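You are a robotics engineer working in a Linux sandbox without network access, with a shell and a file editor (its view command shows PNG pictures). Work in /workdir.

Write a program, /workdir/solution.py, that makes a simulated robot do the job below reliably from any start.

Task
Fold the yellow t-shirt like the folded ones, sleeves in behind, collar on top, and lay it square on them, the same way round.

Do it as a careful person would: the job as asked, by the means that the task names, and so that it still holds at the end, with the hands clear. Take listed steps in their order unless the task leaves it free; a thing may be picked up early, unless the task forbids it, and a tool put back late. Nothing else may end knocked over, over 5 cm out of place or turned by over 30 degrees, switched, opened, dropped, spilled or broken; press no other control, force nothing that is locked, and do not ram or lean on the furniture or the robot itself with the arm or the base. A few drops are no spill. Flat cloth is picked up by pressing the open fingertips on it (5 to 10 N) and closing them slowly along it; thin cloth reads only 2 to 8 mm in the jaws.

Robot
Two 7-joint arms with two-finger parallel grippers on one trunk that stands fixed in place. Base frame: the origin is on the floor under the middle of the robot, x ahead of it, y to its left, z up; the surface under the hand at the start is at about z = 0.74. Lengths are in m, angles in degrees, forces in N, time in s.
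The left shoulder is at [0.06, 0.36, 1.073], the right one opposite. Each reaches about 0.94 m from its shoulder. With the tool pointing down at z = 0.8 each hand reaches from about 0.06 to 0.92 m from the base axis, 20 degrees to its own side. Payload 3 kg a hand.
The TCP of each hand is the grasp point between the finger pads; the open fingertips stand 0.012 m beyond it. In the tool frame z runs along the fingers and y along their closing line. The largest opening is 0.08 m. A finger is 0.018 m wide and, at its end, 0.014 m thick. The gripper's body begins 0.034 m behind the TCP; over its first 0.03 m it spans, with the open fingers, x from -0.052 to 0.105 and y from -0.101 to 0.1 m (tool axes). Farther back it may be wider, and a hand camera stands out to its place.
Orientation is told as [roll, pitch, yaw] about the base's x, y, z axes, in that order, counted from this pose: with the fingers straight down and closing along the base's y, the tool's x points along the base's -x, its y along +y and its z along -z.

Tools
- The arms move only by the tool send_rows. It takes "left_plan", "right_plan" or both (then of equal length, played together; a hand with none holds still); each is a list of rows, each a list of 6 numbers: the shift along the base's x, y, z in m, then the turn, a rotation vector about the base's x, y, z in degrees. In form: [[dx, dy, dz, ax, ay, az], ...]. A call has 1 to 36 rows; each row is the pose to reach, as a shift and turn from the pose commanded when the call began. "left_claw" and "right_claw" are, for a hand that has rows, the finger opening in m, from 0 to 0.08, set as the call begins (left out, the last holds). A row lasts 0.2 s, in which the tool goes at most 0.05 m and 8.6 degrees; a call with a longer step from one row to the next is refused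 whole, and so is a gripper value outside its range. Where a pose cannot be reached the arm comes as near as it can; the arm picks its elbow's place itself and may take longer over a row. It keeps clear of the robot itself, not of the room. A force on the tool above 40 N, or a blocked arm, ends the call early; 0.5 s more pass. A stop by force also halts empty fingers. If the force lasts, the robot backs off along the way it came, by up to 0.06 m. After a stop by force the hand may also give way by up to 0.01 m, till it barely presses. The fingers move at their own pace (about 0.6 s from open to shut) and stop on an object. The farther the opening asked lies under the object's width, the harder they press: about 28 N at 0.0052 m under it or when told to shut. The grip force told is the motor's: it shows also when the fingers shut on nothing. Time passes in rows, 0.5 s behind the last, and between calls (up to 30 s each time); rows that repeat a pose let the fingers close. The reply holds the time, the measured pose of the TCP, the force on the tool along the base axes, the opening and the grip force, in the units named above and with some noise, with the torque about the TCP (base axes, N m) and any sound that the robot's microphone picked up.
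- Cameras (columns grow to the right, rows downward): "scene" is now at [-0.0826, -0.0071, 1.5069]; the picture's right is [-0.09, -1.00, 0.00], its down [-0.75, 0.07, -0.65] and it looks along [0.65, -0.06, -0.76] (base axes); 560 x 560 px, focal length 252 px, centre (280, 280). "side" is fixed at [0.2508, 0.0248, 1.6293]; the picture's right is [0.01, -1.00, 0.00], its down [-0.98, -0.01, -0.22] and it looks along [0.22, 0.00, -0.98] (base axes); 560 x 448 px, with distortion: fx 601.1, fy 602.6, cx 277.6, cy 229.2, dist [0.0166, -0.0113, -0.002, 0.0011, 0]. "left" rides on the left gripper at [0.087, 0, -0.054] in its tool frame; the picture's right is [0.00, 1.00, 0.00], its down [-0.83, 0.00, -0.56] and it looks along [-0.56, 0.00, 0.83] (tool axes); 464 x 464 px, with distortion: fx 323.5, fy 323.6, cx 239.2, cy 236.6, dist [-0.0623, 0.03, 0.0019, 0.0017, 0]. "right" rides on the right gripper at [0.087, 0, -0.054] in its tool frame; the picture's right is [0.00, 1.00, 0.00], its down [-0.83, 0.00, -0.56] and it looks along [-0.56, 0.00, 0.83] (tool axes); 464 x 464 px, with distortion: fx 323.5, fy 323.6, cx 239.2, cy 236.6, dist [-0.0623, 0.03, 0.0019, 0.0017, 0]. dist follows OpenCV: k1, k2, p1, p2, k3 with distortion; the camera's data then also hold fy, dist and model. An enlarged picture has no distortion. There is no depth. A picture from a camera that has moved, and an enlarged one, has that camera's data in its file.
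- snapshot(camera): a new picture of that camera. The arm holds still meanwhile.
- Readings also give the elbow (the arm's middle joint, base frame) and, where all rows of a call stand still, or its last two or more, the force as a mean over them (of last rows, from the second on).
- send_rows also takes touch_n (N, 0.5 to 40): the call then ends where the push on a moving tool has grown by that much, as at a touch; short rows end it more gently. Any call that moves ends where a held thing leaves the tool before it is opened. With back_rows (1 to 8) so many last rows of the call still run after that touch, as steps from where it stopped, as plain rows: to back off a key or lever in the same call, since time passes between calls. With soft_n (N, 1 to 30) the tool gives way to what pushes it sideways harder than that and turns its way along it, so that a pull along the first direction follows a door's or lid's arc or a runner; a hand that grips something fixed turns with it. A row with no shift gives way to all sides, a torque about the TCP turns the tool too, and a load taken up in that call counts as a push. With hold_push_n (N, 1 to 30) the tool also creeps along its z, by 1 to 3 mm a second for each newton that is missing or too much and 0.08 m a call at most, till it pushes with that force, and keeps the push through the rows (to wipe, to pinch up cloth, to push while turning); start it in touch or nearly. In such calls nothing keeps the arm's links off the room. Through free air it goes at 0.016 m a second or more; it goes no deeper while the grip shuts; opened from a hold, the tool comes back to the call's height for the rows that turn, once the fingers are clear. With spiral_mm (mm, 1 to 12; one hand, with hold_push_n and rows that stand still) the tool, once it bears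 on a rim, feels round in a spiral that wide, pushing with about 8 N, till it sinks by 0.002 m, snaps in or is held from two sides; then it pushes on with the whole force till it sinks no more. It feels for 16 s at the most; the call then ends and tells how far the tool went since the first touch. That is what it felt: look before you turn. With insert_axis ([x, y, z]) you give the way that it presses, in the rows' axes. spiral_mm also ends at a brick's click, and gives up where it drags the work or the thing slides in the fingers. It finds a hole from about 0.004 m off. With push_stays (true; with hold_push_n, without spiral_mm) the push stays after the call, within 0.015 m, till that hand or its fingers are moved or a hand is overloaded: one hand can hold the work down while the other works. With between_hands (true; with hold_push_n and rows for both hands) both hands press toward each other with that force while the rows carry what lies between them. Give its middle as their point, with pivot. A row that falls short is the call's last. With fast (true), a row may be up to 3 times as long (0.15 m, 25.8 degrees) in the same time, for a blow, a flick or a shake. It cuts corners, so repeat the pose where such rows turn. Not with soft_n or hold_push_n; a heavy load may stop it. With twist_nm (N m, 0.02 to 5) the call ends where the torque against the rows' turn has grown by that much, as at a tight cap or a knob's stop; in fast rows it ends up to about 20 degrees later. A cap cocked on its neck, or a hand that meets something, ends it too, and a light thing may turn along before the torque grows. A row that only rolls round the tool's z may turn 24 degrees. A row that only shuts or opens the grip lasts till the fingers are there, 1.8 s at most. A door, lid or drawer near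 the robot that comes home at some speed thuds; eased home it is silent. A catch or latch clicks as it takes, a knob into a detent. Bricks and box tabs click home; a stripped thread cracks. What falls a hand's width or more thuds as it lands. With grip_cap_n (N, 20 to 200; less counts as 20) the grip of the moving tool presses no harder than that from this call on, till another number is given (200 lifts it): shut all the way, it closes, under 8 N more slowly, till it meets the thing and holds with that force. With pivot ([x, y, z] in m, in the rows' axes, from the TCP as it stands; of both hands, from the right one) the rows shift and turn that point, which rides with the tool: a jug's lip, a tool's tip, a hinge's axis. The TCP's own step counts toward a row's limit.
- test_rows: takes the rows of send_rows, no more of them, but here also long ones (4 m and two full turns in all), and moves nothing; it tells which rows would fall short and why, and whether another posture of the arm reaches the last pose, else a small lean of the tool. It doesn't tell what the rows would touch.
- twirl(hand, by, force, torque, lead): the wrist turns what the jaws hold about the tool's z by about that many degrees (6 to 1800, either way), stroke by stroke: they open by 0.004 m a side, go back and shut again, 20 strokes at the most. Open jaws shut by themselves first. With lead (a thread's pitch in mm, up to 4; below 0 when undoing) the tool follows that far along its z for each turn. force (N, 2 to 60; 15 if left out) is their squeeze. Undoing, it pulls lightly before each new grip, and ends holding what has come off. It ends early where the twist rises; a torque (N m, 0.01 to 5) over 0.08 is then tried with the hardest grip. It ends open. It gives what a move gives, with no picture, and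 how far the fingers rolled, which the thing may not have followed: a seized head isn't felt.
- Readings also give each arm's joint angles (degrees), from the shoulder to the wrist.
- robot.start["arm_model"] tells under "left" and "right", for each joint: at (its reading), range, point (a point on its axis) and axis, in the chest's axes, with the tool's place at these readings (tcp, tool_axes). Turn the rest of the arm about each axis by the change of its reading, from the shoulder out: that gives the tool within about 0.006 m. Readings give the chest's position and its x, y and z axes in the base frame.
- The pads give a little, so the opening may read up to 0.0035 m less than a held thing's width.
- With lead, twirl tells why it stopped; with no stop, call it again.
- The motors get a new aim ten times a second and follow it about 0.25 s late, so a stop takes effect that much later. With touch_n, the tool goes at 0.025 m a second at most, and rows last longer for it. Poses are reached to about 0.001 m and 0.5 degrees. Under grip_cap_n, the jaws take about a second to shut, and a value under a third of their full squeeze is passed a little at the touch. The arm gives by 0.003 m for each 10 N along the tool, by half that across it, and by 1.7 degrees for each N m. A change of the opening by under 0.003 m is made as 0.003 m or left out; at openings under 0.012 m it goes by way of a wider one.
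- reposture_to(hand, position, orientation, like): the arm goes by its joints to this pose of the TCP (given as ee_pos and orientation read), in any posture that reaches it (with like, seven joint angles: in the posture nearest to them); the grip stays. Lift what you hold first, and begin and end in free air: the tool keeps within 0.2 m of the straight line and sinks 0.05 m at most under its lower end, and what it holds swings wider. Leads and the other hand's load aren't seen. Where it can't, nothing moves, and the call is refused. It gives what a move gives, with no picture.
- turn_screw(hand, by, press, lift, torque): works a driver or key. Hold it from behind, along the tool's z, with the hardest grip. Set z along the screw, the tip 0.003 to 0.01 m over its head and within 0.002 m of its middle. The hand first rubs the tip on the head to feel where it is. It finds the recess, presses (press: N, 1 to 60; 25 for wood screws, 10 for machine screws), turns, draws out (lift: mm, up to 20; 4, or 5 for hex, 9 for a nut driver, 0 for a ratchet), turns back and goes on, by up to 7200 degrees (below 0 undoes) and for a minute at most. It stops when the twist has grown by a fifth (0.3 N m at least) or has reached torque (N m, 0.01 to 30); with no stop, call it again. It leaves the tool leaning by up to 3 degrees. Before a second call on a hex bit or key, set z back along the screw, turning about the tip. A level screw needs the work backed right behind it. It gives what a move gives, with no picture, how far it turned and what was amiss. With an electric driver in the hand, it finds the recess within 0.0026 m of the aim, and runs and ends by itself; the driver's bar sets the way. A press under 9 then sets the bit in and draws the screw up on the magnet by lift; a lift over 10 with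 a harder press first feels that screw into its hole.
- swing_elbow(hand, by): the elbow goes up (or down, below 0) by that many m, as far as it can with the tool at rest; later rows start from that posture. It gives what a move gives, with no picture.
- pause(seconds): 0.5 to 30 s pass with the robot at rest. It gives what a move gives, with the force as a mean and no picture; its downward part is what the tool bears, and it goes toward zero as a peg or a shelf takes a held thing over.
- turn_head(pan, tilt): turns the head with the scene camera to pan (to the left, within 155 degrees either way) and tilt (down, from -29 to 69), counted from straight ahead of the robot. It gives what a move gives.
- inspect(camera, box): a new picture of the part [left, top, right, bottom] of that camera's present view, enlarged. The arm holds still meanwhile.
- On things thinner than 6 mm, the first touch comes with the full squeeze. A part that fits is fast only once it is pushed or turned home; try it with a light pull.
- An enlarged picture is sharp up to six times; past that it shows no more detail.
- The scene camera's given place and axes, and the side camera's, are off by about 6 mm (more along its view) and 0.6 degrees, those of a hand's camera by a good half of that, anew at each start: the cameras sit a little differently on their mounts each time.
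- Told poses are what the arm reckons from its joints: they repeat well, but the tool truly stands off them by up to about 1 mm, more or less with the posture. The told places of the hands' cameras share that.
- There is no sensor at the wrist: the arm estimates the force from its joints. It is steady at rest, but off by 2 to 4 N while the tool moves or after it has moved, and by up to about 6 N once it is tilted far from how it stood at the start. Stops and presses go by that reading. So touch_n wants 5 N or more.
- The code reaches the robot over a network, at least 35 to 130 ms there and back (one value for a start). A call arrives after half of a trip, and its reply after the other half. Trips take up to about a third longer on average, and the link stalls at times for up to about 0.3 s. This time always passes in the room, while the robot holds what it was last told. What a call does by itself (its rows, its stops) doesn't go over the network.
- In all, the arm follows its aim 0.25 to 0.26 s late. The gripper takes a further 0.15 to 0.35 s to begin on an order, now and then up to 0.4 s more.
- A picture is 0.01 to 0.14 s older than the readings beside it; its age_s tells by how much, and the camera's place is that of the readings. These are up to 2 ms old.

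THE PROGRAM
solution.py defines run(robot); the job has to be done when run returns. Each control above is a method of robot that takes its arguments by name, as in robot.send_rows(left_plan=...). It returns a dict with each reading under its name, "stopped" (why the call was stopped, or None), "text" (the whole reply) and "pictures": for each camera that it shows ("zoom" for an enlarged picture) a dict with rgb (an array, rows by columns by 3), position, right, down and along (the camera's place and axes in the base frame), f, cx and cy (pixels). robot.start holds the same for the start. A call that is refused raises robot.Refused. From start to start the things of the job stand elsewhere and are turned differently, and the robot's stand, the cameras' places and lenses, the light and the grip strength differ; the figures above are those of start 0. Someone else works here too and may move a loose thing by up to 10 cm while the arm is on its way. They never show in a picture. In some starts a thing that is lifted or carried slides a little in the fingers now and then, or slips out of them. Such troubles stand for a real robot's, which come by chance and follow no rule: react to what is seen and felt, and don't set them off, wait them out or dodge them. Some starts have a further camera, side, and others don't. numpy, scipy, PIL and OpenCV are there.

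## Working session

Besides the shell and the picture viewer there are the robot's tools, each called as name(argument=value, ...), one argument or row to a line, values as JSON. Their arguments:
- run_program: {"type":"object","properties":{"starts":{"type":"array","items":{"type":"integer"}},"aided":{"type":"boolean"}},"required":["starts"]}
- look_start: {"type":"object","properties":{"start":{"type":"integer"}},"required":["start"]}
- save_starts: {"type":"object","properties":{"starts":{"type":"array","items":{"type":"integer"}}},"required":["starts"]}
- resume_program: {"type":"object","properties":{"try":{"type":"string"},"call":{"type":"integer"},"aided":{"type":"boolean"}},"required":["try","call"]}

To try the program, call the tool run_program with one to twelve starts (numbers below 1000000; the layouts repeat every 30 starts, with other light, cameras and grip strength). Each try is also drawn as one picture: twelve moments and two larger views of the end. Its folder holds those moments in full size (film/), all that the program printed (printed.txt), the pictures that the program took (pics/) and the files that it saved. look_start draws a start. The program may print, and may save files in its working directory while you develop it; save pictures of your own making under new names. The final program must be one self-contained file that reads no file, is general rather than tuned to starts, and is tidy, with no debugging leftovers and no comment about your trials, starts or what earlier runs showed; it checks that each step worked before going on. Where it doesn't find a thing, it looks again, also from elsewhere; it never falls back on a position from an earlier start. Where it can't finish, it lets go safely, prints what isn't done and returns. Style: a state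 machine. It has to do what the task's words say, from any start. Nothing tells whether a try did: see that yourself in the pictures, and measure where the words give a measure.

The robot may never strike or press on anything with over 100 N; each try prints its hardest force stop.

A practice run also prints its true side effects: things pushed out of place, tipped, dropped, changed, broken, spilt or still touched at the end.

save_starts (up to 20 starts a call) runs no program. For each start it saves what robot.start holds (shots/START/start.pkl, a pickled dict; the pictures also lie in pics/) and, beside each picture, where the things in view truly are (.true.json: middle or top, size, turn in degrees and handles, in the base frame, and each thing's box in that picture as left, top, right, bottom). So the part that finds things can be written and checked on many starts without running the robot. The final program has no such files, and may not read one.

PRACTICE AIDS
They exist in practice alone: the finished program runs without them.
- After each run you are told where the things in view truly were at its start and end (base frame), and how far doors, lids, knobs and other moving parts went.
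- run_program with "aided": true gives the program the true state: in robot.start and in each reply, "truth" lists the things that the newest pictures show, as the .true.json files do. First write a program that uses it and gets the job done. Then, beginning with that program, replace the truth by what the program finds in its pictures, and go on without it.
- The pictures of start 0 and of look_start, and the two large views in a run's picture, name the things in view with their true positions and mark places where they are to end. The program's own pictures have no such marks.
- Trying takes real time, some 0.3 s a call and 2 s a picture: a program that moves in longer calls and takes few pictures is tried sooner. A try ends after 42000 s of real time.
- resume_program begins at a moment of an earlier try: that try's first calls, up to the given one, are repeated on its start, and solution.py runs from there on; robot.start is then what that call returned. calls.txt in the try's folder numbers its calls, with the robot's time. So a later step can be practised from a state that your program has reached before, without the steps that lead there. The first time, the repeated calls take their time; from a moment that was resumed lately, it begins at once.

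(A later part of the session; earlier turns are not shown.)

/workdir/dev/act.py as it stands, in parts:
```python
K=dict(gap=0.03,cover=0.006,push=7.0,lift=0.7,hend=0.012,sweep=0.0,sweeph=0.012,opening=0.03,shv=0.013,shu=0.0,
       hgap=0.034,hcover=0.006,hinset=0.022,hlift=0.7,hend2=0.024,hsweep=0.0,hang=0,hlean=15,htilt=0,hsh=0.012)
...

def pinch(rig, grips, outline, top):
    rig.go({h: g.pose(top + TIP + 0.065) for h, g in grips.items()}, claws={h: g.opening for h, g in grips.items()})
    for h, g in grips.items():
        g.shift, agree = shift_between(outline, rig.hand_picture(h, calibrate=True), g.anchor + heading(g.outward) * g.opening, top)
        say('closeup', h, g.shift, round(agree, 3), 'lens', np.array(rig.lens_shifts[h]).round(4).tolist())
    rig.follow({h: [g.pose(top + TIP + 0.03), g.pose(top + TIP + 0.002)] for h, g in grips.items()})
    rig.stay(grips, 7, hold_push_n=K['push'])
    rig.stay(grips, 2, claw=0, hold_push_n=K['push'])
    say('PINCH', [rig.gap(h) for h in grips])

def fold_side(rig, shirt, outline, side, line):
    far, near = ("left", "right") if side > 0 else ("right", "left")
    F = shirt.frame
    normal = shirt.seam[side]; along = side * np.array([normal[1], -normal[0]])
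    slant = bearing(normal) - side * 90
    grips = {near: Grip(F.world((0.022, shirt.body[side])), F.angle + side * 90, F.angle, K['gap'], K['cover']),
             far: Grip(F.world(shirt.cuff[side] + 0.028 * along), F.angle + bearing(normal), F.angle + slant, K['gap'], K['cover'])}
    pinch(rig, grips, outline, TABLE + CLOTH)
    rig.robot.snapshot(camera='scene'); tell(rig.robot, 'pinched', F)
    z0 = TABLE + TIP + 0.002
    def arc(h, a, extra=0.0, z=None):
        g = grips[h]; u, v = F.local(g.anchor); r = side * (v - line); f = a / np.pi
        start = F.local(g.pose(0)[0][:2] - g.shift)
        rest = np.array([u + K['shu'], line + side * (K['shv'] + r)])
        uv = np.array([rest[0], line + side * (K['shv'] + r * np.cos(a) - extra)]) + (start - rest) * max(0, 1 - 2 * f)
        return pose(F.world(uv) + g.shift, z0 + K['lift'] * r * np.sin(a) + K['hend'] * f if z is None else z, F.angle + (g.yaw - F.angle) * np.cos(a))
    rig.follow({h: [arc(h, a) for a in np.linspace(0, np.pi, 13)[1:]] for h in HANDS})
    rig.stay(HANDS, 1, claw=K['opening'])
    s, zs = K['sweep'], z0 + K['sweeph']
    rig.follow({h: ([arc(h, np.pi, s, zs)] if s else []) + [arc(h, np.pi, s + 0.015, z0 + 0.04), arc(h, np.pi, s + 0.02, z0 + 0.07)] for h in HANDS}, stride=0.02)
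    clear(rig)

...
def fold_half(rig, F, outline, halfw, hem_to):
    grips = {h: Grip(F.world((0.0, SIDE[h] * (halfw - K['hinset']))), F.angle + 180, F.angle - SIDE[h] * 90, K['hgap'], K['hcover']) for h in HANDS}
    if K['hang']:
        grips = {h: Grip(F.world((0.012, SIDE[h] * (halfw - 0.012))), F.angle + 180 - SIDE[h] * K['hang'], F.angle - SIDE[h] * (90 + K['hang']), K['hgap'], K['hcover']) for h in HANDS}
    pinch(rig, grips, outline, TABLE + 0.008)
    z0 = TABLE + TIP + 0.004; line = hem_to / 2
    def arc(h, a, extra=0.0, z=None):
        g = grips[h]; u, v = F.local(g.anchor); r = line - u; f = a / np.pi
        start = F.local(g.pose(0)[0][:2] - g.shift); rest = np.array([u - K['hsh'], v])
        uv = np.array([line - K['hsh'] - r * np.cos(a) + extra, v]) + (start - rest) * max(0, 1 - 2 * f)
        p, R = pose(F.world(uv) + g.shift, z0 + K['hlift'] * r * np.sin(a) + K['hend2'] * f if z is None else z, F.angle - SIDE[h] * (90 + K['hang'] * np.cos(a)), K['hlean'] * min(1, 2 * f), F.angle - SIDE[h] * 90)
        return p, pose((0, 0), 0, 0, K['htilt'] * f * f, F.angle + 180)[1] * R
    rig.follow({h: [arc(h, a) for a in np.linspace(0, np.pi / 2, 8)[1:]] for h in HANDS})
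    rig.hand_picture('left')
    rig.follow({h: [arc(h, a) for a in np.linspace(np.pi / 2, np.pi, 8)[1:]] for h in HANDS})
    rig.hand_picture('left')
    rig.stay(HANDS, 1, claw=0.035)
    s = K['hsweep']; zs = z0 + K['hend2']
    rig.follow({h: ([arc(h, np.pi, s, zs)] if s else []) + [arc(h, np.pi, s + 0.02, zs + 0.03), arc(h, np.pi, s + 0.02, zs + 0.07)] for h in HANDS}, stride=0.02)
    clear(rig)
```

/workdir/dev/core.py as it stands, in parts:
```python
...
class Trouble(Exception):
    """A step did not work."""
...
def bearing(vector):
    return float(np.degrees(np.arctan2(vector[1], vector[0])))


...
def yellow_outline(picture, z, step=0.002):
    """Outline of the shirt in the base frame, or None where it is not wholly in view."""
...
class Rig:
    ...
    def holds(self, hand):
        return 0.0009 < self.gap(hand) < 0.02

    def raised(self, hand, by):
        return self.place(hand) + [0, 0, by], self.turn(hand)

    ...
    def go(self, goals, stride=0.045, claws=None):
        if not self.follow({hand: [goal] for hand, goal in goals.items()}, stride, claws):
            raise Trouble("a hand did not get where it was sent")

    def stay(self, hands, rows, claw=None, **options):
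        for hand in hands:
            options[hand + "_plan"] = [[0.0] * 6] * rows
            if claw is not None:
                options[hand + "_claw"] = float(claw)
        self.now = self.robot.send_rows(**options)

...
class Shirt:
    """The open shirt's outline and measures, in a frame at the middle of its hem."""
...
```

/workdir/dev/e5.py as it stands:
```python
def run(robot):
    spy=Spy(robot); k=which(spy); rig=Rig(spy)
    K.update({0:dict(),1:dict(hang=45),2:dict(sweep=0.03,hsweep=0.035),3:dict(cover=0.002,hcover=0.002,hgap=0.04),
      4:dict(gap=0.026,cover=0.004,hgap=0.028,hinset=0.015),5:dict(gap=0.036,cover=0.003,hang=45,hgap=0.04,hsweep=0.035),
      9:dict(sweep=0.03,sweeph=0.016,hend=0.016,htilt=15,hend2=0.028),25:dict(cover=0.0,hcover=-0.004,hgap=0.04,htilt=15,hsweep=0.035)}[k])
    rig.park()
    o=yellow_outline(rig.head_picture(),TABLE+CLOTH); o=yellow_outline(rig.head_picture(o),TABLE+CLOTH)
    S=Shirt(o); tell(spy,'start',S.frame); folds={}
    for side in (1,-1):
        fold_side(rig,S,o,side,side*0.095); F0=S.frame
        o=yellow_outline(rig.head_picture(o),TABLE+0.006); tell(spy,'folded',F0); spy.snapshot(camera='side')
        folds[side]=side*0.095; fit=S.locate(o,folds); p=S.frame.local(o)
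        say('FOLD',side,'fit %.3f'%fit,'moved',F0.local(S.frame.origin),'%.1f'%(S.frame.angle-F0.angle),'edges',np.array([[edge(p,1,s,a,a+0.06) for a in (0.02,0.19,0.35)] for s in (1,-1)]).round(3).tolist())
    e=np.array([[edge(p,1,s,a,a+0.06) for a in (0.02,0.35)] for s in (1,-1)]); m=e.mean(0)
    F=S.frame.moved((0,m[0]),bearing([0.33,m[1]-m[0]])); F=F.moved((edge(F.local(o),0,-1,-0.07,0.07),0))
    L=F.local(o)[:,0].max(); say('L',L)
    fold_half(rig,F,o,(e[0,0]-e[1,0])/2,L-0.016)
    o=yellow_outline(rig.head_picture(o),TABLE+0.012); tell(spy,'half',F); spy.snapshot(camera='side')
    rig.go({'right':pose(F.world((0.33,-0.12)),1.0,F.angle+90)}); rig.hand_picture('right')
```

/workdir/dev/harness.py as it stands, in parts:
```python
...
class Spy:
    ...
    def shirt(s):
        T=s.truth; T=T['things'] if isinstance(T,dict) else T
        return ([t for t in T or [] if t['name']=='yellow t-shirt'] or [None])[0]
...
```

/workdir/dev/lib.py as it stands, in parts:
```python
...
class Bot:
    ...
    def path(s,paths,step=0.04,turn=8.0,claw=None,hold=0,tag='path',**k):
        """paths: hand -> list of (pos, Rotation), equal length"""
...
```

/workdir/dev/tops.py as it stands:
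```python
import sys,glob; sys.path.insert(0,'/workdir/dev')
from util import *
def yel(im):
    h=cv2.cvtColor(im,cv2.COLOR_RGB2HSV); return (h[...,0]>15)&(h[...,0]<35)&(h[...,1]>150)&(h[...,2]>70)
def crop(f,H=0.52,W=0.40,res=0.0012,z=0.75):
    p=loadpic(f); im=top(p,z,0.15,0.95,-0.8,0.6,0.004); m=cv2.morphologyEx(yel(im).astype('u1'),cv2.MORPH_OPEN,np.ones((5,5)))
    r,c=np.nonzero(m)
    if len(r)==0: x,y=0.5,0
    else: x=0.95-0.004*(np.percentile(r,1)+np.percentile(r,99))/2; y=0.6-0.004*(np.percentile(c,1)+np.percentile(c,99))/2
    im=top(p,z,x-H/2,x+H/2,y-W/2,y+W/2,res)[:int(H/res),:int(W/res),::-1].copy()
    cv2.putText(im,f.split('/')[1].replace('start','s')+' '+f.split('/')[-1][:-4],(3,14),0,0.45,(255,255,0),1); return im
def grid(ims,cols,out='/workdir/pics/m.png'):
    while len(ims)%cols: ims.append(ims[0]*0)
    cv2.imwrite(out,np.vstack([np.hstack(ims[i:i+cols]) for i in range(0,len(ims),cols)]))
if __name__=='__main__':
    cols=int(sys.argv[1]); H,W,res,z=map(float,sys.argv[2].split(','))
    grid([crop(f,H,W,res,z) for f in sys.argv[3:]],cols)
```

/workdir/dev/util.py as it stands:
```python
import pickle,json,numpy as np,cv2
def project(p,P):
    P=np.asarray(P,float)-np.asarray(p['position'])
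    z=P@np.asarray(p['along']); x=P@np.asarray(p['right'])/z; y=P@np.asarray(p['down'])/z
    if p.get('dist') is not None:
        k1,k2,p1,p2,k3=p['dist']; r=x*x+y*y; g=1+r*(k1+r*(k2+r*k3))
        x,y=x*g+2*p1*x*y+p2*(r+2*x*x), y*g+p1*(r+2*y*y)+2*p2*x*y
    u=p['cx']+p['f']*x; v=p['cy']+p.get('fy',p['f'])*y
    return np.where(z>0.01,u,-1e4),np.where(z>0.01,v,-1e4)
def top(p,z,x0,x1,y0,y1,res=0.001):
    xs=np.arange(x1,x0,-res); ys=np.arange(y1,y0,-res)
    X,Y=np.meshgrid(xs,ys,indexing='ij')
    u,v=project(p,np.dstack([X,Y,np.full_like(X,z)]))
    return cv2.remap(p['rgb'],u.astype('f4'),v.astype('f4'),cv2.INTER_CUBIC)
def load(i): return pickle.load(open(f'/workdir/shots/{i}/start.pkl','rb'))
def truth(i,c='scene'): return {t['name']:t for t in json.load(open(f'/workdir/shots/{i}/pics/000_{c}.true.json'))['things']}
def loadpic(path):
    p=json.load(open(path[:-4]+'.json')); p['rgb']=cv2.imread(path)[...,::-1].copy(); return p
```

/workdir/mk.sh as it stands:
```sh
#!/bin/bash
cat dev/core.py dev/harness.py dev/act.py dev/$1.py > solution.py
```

```bash
cd /workdir; head -32 runs/007_start25/log.txt | cut -c1-260; tail -4 runs/007_start5/log.txt | cut -c1-420; grep -h closeup runs/007_start{0,1,2}/log.txt | cut -c1-110
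```

```text
#1 repo t=2.2 w=4 hand=left | l [0.53,0.299,1.03] [0,0,0] Fz=-1.1 gap=80.0 g=0 E=[0.09,0.36,1.4] 
#2 repo t=4.2 w=8 hand=right | r [0.53,-0.3,1.03] [0,0,0] Fz=-0.9 gap=80.0 g=0 E=[0.09,-0.35,1.4] 
#3 snapshot {'camera': 'scene'}
#4 inspect {'camera': 'scene', 'box': [171, 190, 355, 374]}
TRUTH start [[0.005, -0.151], [0.005, 0.183], [0.352, 0.267], [0.351, -0.238], [0.439, 0.015]] top 0.748 open 1.0
#5 send t=9.5 w=20 right_=0.03 left_c=0.03 | l [0.547,0.29,0.821] [0,0,-128] Fz=-0.5 gap=30.0 g=0 E=[0.24,0.35,1.35] | r [0.319,0.084,0.822] [0,0,23] Fz=0.2 gap=29.6 g=0 E=[0.2,-0.22,1.34] 
#6 snapshot {'camera': 'right'}
closeup right [-0.006  0.012] 0.994 lens [[-0.0001, -0.0024]]
#7 snapshot {'camera': 'left'}
closeup left [0.001 0.021] 0.996 lens [[-0.0017, -0.0022]]
#8 send t=10.7 w=29 | l [0.547,0.311,0.759] [0,0,-128] Fz=0.5 gap=30.0 g=0 E=[0.28,0.35,1.31] | r [0.312,0.096,0.758] [0,0,23] Fz=1.6 gap=29.6 g=0 E=[0.22,-0.18,1.3] 
#9 send t=12.7 w=71 hold_p=7.0 | l [0.548,0.311,0.755] [0,0,-128] Fz=6.9 gap=29.6 g=0 E=[0.28,0.35,1.31] | r [0.313,0.097,0.755] [0,0,22] Fz=5.5 gap=29.6 g=0 E=[0.22,-0.18,1.29] 
#10 send t=14.1 w=110 hold_p=7.0 right_=0.0 left_c=0.0 | l [0.548,0.311,0.755] [0,0,-128] Fz=6.8 gap=0.0 g=19 E=[0.28,0.35,1.31] | r [0.313,0.097,0.755] [0,0,22] Fz=6.2 gap=4.0 g=25 E=[0.22,-0.18,1.29] 
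PINCH [0.004, 0.0]
#11 snapshot {'camera': 'scene'}
TRUTH pinched [[0.004, -0.137], [0.007, 0.168], [0.345, 0.28], [0.351, -0.222], [0.437, 0.031]] top 0.752 open 1.0
#12 send t=22.0 w=383 | l [0.633,0.085,0.86] [-1,0,104] Fz=0.3 gap=0.0 g=20 E=[0.24,0.19,1.29] | r [0.338,0.033,0.786] [0,0,22] Fz=0.6 gap=4.0 g=25 E=[0.21,-0.23,1.33] 
#13 send t=24.4 w=456 | l [0.643,0.06,0.851] [0,0,127] Fz=-1.2 gap=0.0 g=20 E=[0.18,0.07,1.17] | r [0.342,0.024,0.783] [0,0,22] Fz=-0.4 gap=4.0 g=25 E=[0.22,-0.23,1.33] 
#14 send t=25.7 w=493 left_c=0.03 right_=0.03 | l [0.643,0.06,0.851] [0,0,127] Fz=-1.3 gap=30.0 g=0 E=[0.18,0.07,1.17] | r [0.343,0.024,0.783] [0,0,22] Fz=1.4 gap=30.0 g=0 E=[0.22,-0.23,1.33] 
#15 send t=26.5 w=496 | l [0.643,0.06,0.85] [0,0,127] Fz=-0.7 gap=30.0 g=0 E=[0.18,0.07,1.16] | r [0.344,0.02,0.784] [0,0,22] Fz=0.5 gap=30.0 g=0 E=[0.21,-0.23,1.33] 
#16 send t=30.5 w=503 | l [0.643,0.17,0.9] [0,0,0] Fz=-1.1 gap=30.0 g=0 E=[0.19,0.12,1.25] | r [0.344,-0.17,0.85] [0,0,0] Fz=-0.8 gap=30.0 g=0 E=[0.1,-0.32,1.4] 
#17 repo t=33.3 w=509 hand=left | l [0.53,0.3,1.031] [0,0,0] Fz=-0.8 gap=30.0 g=0 E=[0.09,0.36,1.4] 
#18 repo t=35.7 w=514 hand=right | r [0.53,-0.299,1.029] [0,0,0] Fz=-0.8 gap=30.0 g=0 E=[0.09,-0.35,1.4] 
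#19 inspect {'camera': 'scene', 'box': [170, 190, 356, 375]}
TRUTH folded [[0.004, -0.137], [0.011, 0.088], [0.317, 0.267], [0.351, -0.222], [0.435, 0.032]] top 0.766 open 0.95
#20 snapshot {'camera': 'side'}
FOLD 1 fit 0.850 moved [-0.004  0.012] 1.0 edges [[0.1, 0.126, 0.164], [-0.164, -0.168, -0.201]]
#21 send t=41.5 w=525 left_c=0.03 right_=0.03 | l [0.428,-0.185,0.82] [0,0,23] Fz=-0.4 gap=30.0 g=0 E=[0.24,0.17,1.27] | r [0.739,-0.169,0.821] [0,0,176] Fz=0.4 gap=30.0 g=0 E=[0.35,-0.33,1.23] 
#22 snapshot {'camera': 'left'}
closeup left [-0.004  0.014] 0.997 lens [[-0.0017, -0.0022], [-0.003, -0.0008]]
#23 snapshot {'camera': 'right'}
closeup right [0.008 0.016] 0.995 lens [[-0.0001, -0.0024], [-0.0, -0.0018]]
#36 snapshot {'camera': 'side'}
FOLD -1 fit 0.439 moved [ 0.02  -0.028] -11.4 edges [[0.065, 0.017, 0.076], [-0.05, -0.087, -0.083]]
L 0.4156844816811664
#37 send t=66.2 w=904 left_c=0.04 right_=0.04 | l [0.341,0.032,0.805] [3,1,-130] Fz=-0.2 gap=39.6 g=0 E=[0.31,0.4,1.28] | r [0.362,-0.092,0.868] [0,-2,91] Fz=-1.5 gap=40.0 g=0 E=[0.12,-0.31,1.39] 
closeup right [-0.01  -0.006] 0.995 lens [[-0.0064, -0.0023]]
closeup left [-0.005 -0.005] 0.996 lens [[-0.0001, 0.0004]]
closeup left [-0.011 -0.003] 0.996 lens [[-0.0001, 0.0004], [-0.0013, 0.0023]]
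closeup right [ 0.   -0.01] 0.996 lens [[-0.0064, -0.0023], [-0.0049, -0.0023]]
closeup left [-0.006 -0.003] 0.977 lens [[-0.0001, 0.0004], [-0.0013, 0.0023]]
closeup right [-0.007 -0.009] 0.992 lens [[-0.0064, -0.0023], [-0.0049, -0.0023], [-0.0049, -0.0021]]
closeup right [-0.003  0.006] 0.996 lens [[-0.0004, 0.0021]]
closeup left [0.012 0.015] 0.996 lens [[-0.0045, -0.0073]]
closeup left [-0.003  0.003] 0.994 lens [[-0.0045, -0.0073], [-0.0027, -0.0059]]
closeup right [0.016 0.003] 0.996 lens [[-0.0004, 0.0021], [0.0011, 0.0015]]
closeup left [0.007 0.013] 0.982 lens [[-0.0045, -0.0073], [-0.0027, -0.0059]]
closeup right [0.002 0.001] 0.981 lens [[-0.0004, 0.0021], [0.0011, 0.0015]]
closeup right [-0.013  0.004] 0.995 lens [[-0.0007, -0.0013]]
closeup left [-0.008  0.008] 0.996 lens [[0.0004, -0.0041]]
closeup left [-0.012  0.003] 0.995 lens [[0.0004, -0.0041], [0.0019, -0.0063]]
closeup right [-0.008  0.   ] 0.995 lens [[-0.0007, -0.0013], [-0.0017, -0.0011]]
closeup left [-0.009  0.008] 0.99 lens [[0.0004, -0.0041], [0.0019, -0.0063], [0.0005, -0.0048]]
closeup right [-0.013 -0.001] 0.992 lens [[-0.0007, -0.0013], [-0.0017, -0.0011]]
```

```bash
cd /workdir; python3 - <<'E'
s=open('dev/act.py').read()
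s=s.replace("normal = shirt.seam[side]; along = side * np.array([normal[1], -normal[0]])","along = shirt.seam[side]; normal = side * np.array([-along[1], along[0]])")
s=s.replace("def pinch(rig, grips, outline, top):\n","def pinch(rig, grips, outline, top):\n    for attempt in range(2):\n        pinch1(rig, grips, outline, top)\n        if all(rig.holds(h) for h in grips): return\n        rig.stay(grips, 1, claw=0.03); rig.go({h: rig.raised(h, 0.06) for h in grips})\n    raise Trouble('pinch')\n\ndef pinch1(rig, grips, outline, top):\n")
s=s.replace("SIDE[h] * (halfw - K['hinset'])","SIDE[h] * max(0.066, halfw - K['hinset'])")
open('dev/act.py','w').write(s)
s=open('dev/e5.py').read()
s=s.replace("def run(robot):","def run(robot):\n    try: run1(robot)\n    except Trouble as e: print('trouble',e)\ndef run1(robot):").replace("    e=np.array","        if fit<0.9: raise Trouble('fit')\n    e=np.array")
open('dev/e5.py','w').write(s)
E
./mk.sh e5; python3 - <<'E'
import sys; sys.path.insert(0,'dev')
from util import load
from core import *
S=Shirt(yellow_outline(load(0)['pictures']['scene'],0.744))
for side in (1,-1):
    along = S.seam[side]; normal = side * np.array([-along[1], along[0]]); print(S.cuff[side]+0.028*along,bearing(normal),bearing(normal)-side*90)
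E
```

```text
[0.36382504 0.23175015] 29.798832760472624 -60.20116723952738
[ 0.36337256 -0.23173772] -29.149778653528422 60.85022134647158
```

run_program(
  starts=[0,1,2,3,4,5,9,25],
  aided=true,
)

```text
start 0: the program ran to its end; ended at 84 s after 53 calls; force stops 0; side effects: none; picture: runs/008_start0/film.png
truly, at the start (base frame, m): yellow t-shirt middle [0.536, -0.012, 0.742], its own corners (two of the hem, then the upper outer ends) [[0.277, -0.13, 0.742], [0.341, 0.196, 0.742], [0.698, 0.213, 0.743], [0.6, -0.282, 0.743]], the middle of its top edge [0.735, -0.051, 0.742], 100% lying open; folded white t-shirt middle [0.462, -0.406, 0.771], turned -108.0 degrees; folded red t-shirt middle [0.471, -0.405, 0.75], turned -110.0 degrees
truly, at the end (base frame, m): yellow t-shirt middle [0.602, -0.024, 0.754], its own corners (two of the hem, then the upper outer ends) [[0.703, -0.071, 0.758], [0.721, -0.002, 0.747], [0.585, -0.05, 0.75], [0.609, 0.019, 0.76]], the middle of its top edge [0.711, -0.049, 0.742], 26% lying open; folded white t-shirt middle [0.462, -0.406, 0.771], turned -108.0 degrees; folded red t-shirt middle [0.471, -0.405, 0.75], turned -110.0 degrees

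start 1: the program ran to its end; ended at 61 s after 35 calls; force stops 0; side effects: none; picture: runs/008_start1/film.png
truly, at the start (base frame, m): yellow t-shirt middle [0.541, 0.019, 0.742], its own corners (two of the hem, then the upper outer ends) [[0.317, -0.157, 0.742], [0.303, 0.175, 0.742], [0.645, 0.276, 0.743], [0.667, -0.228, 0.743]], the middle of its top edge [0.744, 0.028, 0.742], 100% lying open; folded white t-shirt middle [0.465, -0.525, 0.771], turned -57.0 degrees; folded red t-shirt middle [0.47, -0.52, 0.75], turned -60.0 degrees
truly, at the end (base frame, m): yellow t-shirt middle [0.531, 0.016, 0.747], its own corners (two of the hem, then the upper outer ends) [[0.312, -0.033, 0.767], [0.305, 0.05, 0.757], [0.604, -0.006, 0.755], [0.613, 0.047, 0.769]], the middle of its top edge [0.728, 0.024, 0.742], 52% lying open
trouble a hand did not get where it was sent

start 2: the program ran to its end; ended at 59 s after 34 calls; force stops 0; side effects: none; picture: runs/008_start2/film.png
truly, at the start (base frame, m): yellow t-shirt middle [0.563, -0.078, 0.742], its own corners (two of the hem, then the upper outer ends) [[0.335, -0.248, 0.742], [0.329, 0.084, 0.742], [0.674, 0.176, 0.743], [0.682, -0.328, 0.743]], the middle of its top edge [0.766, -0.074, 0.742], 100% lying open; folded white t-shirt middle [0.464, -0.439, 0.771], turned -81.0 degrees; folded red t-shirt middle [0.475, -0.427, 0.75], turned -83.0 degrees
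truly, at the end (base frame, m): yellow t-shirt middle [0.552, -0.079, 0.747], its own corners (two of the hem, then the upper outer ends) [[0.333, -0.115, 0.765], [0.33, -0.047, 0.766], [0.632, -0.124, 0.754], [0.631, -0.025, 0.765]], the middle of its top edge [0.751, -0.072, 0.742], 49% lying open; folded white t-shirt middle [0.464, -0.439, 0.771], turned -81.0 degrees; folded red t-shirt middle [0.475, -0.427, 0.75], turned -83.0 degrees
trouble fit

start 3: the program ran to its end; ended at 95 s after 53 calls; force stops 0; side effects: none; picture: runs/008_start3/film.png
truly, at the start (base frame, m): yellow t-shirt middle [0.562, -0.081, 0.742], its own corners (two of the hem, then the upper outer ends) [[0.357, -0.28, 0.742], [0.309, 0.05, 0.742], [0.639, 0.186, 0.743], [0.713, -0.314, 0.743]], the middle of its top edge [0.763, -0.051, 0.742], 100% lying open; folded white t-shirt middle [0.558, -0.566, 0.771], turned -108.0 degrees; folded red t-shirt middle [0.568, -0.564, 0.75], turned -110.0 degrees
truly, at the end (base frame, m): yellow t-shirt middle [0.625, -0.072, 0.754], its own corners (two of the hem, then the upper outer ends) [[0.73, -0.108, 0.767], [0.704, 0.009, 0.77], [0.623, -0.1, 0.752], [0.626, -0.032, 0.757]], the middle of its top edge [0.736, -0.05, 0.742], 27% lying open

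start 4: the program ran to its end; ended at 90 s after 53 calls; force stops 0; side effects: none; picture: runs/008_start4/film.png
truly, at the start (base frame, m): yellow t-shirt middle [0.538, -0.033, 0.742], its own corners (two of the hem, then the upper outer ends) [[0.324, -0.222, 0.742], [0.291, 0.11, 0.742], [0.628, 0.229, 0.743], [0.677, -0.273, 0.743]], the middle of its top edge [0.74, -0.013, 0.742], 100% lying open; folded white t-shirt middle [0.496, -0.503, 0.771], turned -117.0 degrees; folded red t-shirt middle [0.505, -0.499, 0.75], turned -119.0 degrees
truly, at the end (base frame, m): yellow t-shirt middle [0.589, -0.024, 0.755], its own corners (two of the hem, then the upper outer ends) [[0.52, 0.036, 0.778], [0.648, 0.011, 0.788], [0.599, -0.056, 0.753], [0.602, 0.001, 0.756]], the middle of its top edge [0.723, -0.018, 0.742], 28% lying open; folded white t-shirt middle [0.496, -0.503, 0.771], turned -117.0 degrees

start 5: the program ran to its end; ended at 65 s after 35 calls; force stops 1, the hardest at 44 N; side effects: none; picture: runs/008_start5/film.png
truly, at the start (base frame, m): yellow t-shirt middle [0.508, -0.012, 0.742], its own corners (two of the hem, then the upper outer ends) [[0.256, -0.145, 0.742], [0.301, 0.185, 0.742], [0.656, 0.223, 0.743], [0.588, -0.277, 0.743]], the middle of its top edge [0.709, -0.039, 0.742], 100% lying open; folded white t-shirt middle [0.454, -0.436, 0.771], turned -79.0 degrees; folded red t-shirt middle [0.465, -0.423, 0.75], turned -82.0 degrees
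truly, at the end (base frame, m): yellow t-shirt middle [0.5, -0.007, 0.747], its own corners (two of the hem, then the upper outer ends) [[0.272, -0.026, 0.757], [0.284, 0.058, 0.77], [0.566, -0.048, 0.752], [0.585, 0.022, 0.768]], the middle of its top edge [0.698, -0.032, 0.742], 53% lying open; folded red t-shirt middle [0.465, -0.423, 0.75], turned -82.0 degrees; folded white t-shirt middle [0.454, -0.436, 0.771], turned -79.0 degrees
trouble a hand did not get where it was sent

start 9: the program ran to its end; ended at 99 s after 53 calls; force stops 0; side effects: none; picture: runs/008_start9/film.png
truly, at the start (base frame, m): yellow t-shirt middle [0.549, 0.029, 0.742], its own corners (two of the hem, then the upper outer ends) [[0.356, -0.182, 0.742], [0.288, 0.144, 0.742], [0.61, 0.299, 0.743], [0.71, -0.194, 0.742]], the middle of its top edge [0.748, 0.07, 0.742], 100% lying open; folded white t-shirt middle [0.528, -0.529, 0.771], turned -85.0 degrees; folded red t-shirt middle [0.54, -0.521, 0.75], turned -87.0 degrees
truly, at the end (base frame, m): yellow t-shirt middle [0.619, 0.047, 0.754], its own corners (two of the hem, then the upper outer ends) [[0.694, 0.017, 0.799], [0.703, 0.135, 0.761], [0.613, 0.017, 0.755], [0.595, 0.079, 0.761]], the middle of its top edge [0.733, 0.064, 0.742], 27% lying open

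start 25: the program ran to its end; ended at 88 s after 53 calls; force stops 0; side effects: none; picture: runs/008_start25/film.png
truly, at the start (base frame, m): yellow t-shirt middle [0.57, 0.039, 0.742], its own corners (two of the hem, then the upper outer ends) [[0.419, -0.203, 0.742], [0.292, 0.105, 0.742], [0.58, 0.316, 0.743], [0.772, -0.151, 0.743]], the middle of its top edge [0.757, 0.116, 0.742], 100% lying open; folded white t-shirt middle [0.499, -0.508, 0.771], turned -77.0 degrees; folded red t-shirt middle [0.51, -0.496, 0.75], turned -80.0 degrees
truly, at the end (base frame, m): yellow t-shirt middle [0.635, 0.063, 0.754], its own corners (two of the hem, then the upper outer ends) [[0.755, 0.072, 0.746], [0.697, 0.155, 0.755], [0.638, 0.027, 0.75], [0.628, 0.107, 0.758]], the middle of its top edge [0.739, 0.107, 0.742], 26% lying open
```

```bash
cd /workdir; for d in runs/008_*; do echo $d; grep -E '^(PINCH|FOLD)' $d/log.txt | tr '\n' ' ' | sed 's/, /,/g'; echo; grep -o '!!.*' $d/log.txt | cut -c1-200; done; python3 dev/tops.py 8 0.5,0.235,0.001,0.75 $(for d in runs/008_start*; do ls $d/pics/*zoom.png | sed -n 3p; done); cp pics/m.png pics/m1.png;  python3 dev/tops.py 4 0.32,0.30,0.0008,0.76 $(for d in runs/008_start*; do ls $d/pics/*right.png | tail -1; done)
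```

```text
runs/008_start0
PINCH [0.0048,0.0036] FOLD 1 fit 0.986 moved [-0.005  0.014] -0.6 edges [[0.096,0.093,0.096],[-0.166,-0.167,-0.202]] PINCH [0.0038,0.0043] FOLD -1 fit 0.911 moved [-0.005 -0.01 ] -0.5 edges [[0.086,0.09,0.094],[-0.098,-0.088,-0.085]] PINCH [0.0041,0.0024] 
runs/008_start1
PINCH [0.0036,0.0042] FOLD 1 fit 0.965 moved [-0.004  0.018] -1.0 edges [[0.09,0.087,0.084],[-0.165,-0.165,-0.192]] PINCH [0.0036,0.0042] FOLD -1 fit 0.905 moved [ 0.001 -0.015] 1.9 edges [[0.094,0.084,0.075],[-0.096,-0.096,-0.102]] 
runs/008_start2
PINCH [0.004,0.004] FOLD 1 fit 0.953 moved [-0.004  0.015] -0.8 edges [[0.087,0.083,0.083],[-0.166,-0.167,-0.207]] PINCH [0.004,0.0033] FOLD -1 fit 0.875 moved [-0.003 -0.013] 0.6 edges [[0.083,0.083,0.083],[-0.086,-0.089,-0.085]] 
runs/008_start25
PINCH [0.0028,0.0036] FOLD 1 fit 0.944 moved [-0.004  0.018] -1.0 edges [[0.084,0.083,0.083],[-0.164,-0.168,-0.202]] PINCH [0.0032,0.0036] FOLD -1 fit 0.900 moved [ 0.002 -0.017] 0.5 edges [[0.091,0.086,0.083],[-0.09,-0.087,-0.088]] PINCH [0.0044,0.0044] 
runs/008_start3
PINCH [0.0027,0.0044] FOLD 1 fit 0.944 moved [-0.01   0.016] -0.3 edges [[0.108,0.085,0.084],[-0.165,-0.168,-0.205]] PINCH [0.0031,0.0034] FOLD -1 fit 0.941 moved [ 0.004 -0.017] 0.4 edges [[0.102,0.091,0.092],[-0.098,-0.092,-0.09]] PINCH [0.0034,0.0034] 
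runs/008_start4
PINCH [0.0045,0.0036] FOLD 1 fit 0.955 moved [-0.005  0.013] -0.6 edges [[0.091,0.087,0.083],[-0.165,-0.165,-0.188]] PINCH [0.004,0.0036] FOLD -1 fit 0.912 moved [ 0.001 -0.014] 1.0 edges [[0.095,0.086,0.079],[-0.093,-0.091,-0.091]] PINCH [0.0032,0.0078] 
runs/008_start5
PINCH [0.0038,0.0046] FOLD 1 fit 0.962 moved [-0.008  0.017] -0.7 edges [[0.092,0.089,0.089],[-0.166,-0.167,-0.208]] PINCH [0.004,0.0034] FOLD -1 fit 0.918 moved [ 0.004 -0.022] 3.2 edges [[0.095,0.088,0.084],[-0.093,-0.088,-0.092]] 
runs/008_start9
PINCH [0.0037,0.0037] FOLD 1 fit 0.977 moved [-0.003  0.011] -0.4 edges [[0.093,0.093,0.092],[-0.164,-0.165,-0.184]] PINCH [0.0041,0.0041] FOLD -1 fit 0.939 moved [ 0.001 -0.009] 0.2 edges [[0.093,0.091,0.091],[-0.097,-0.09,-0.086]] PINCH [0.0068,0.0037] 
```

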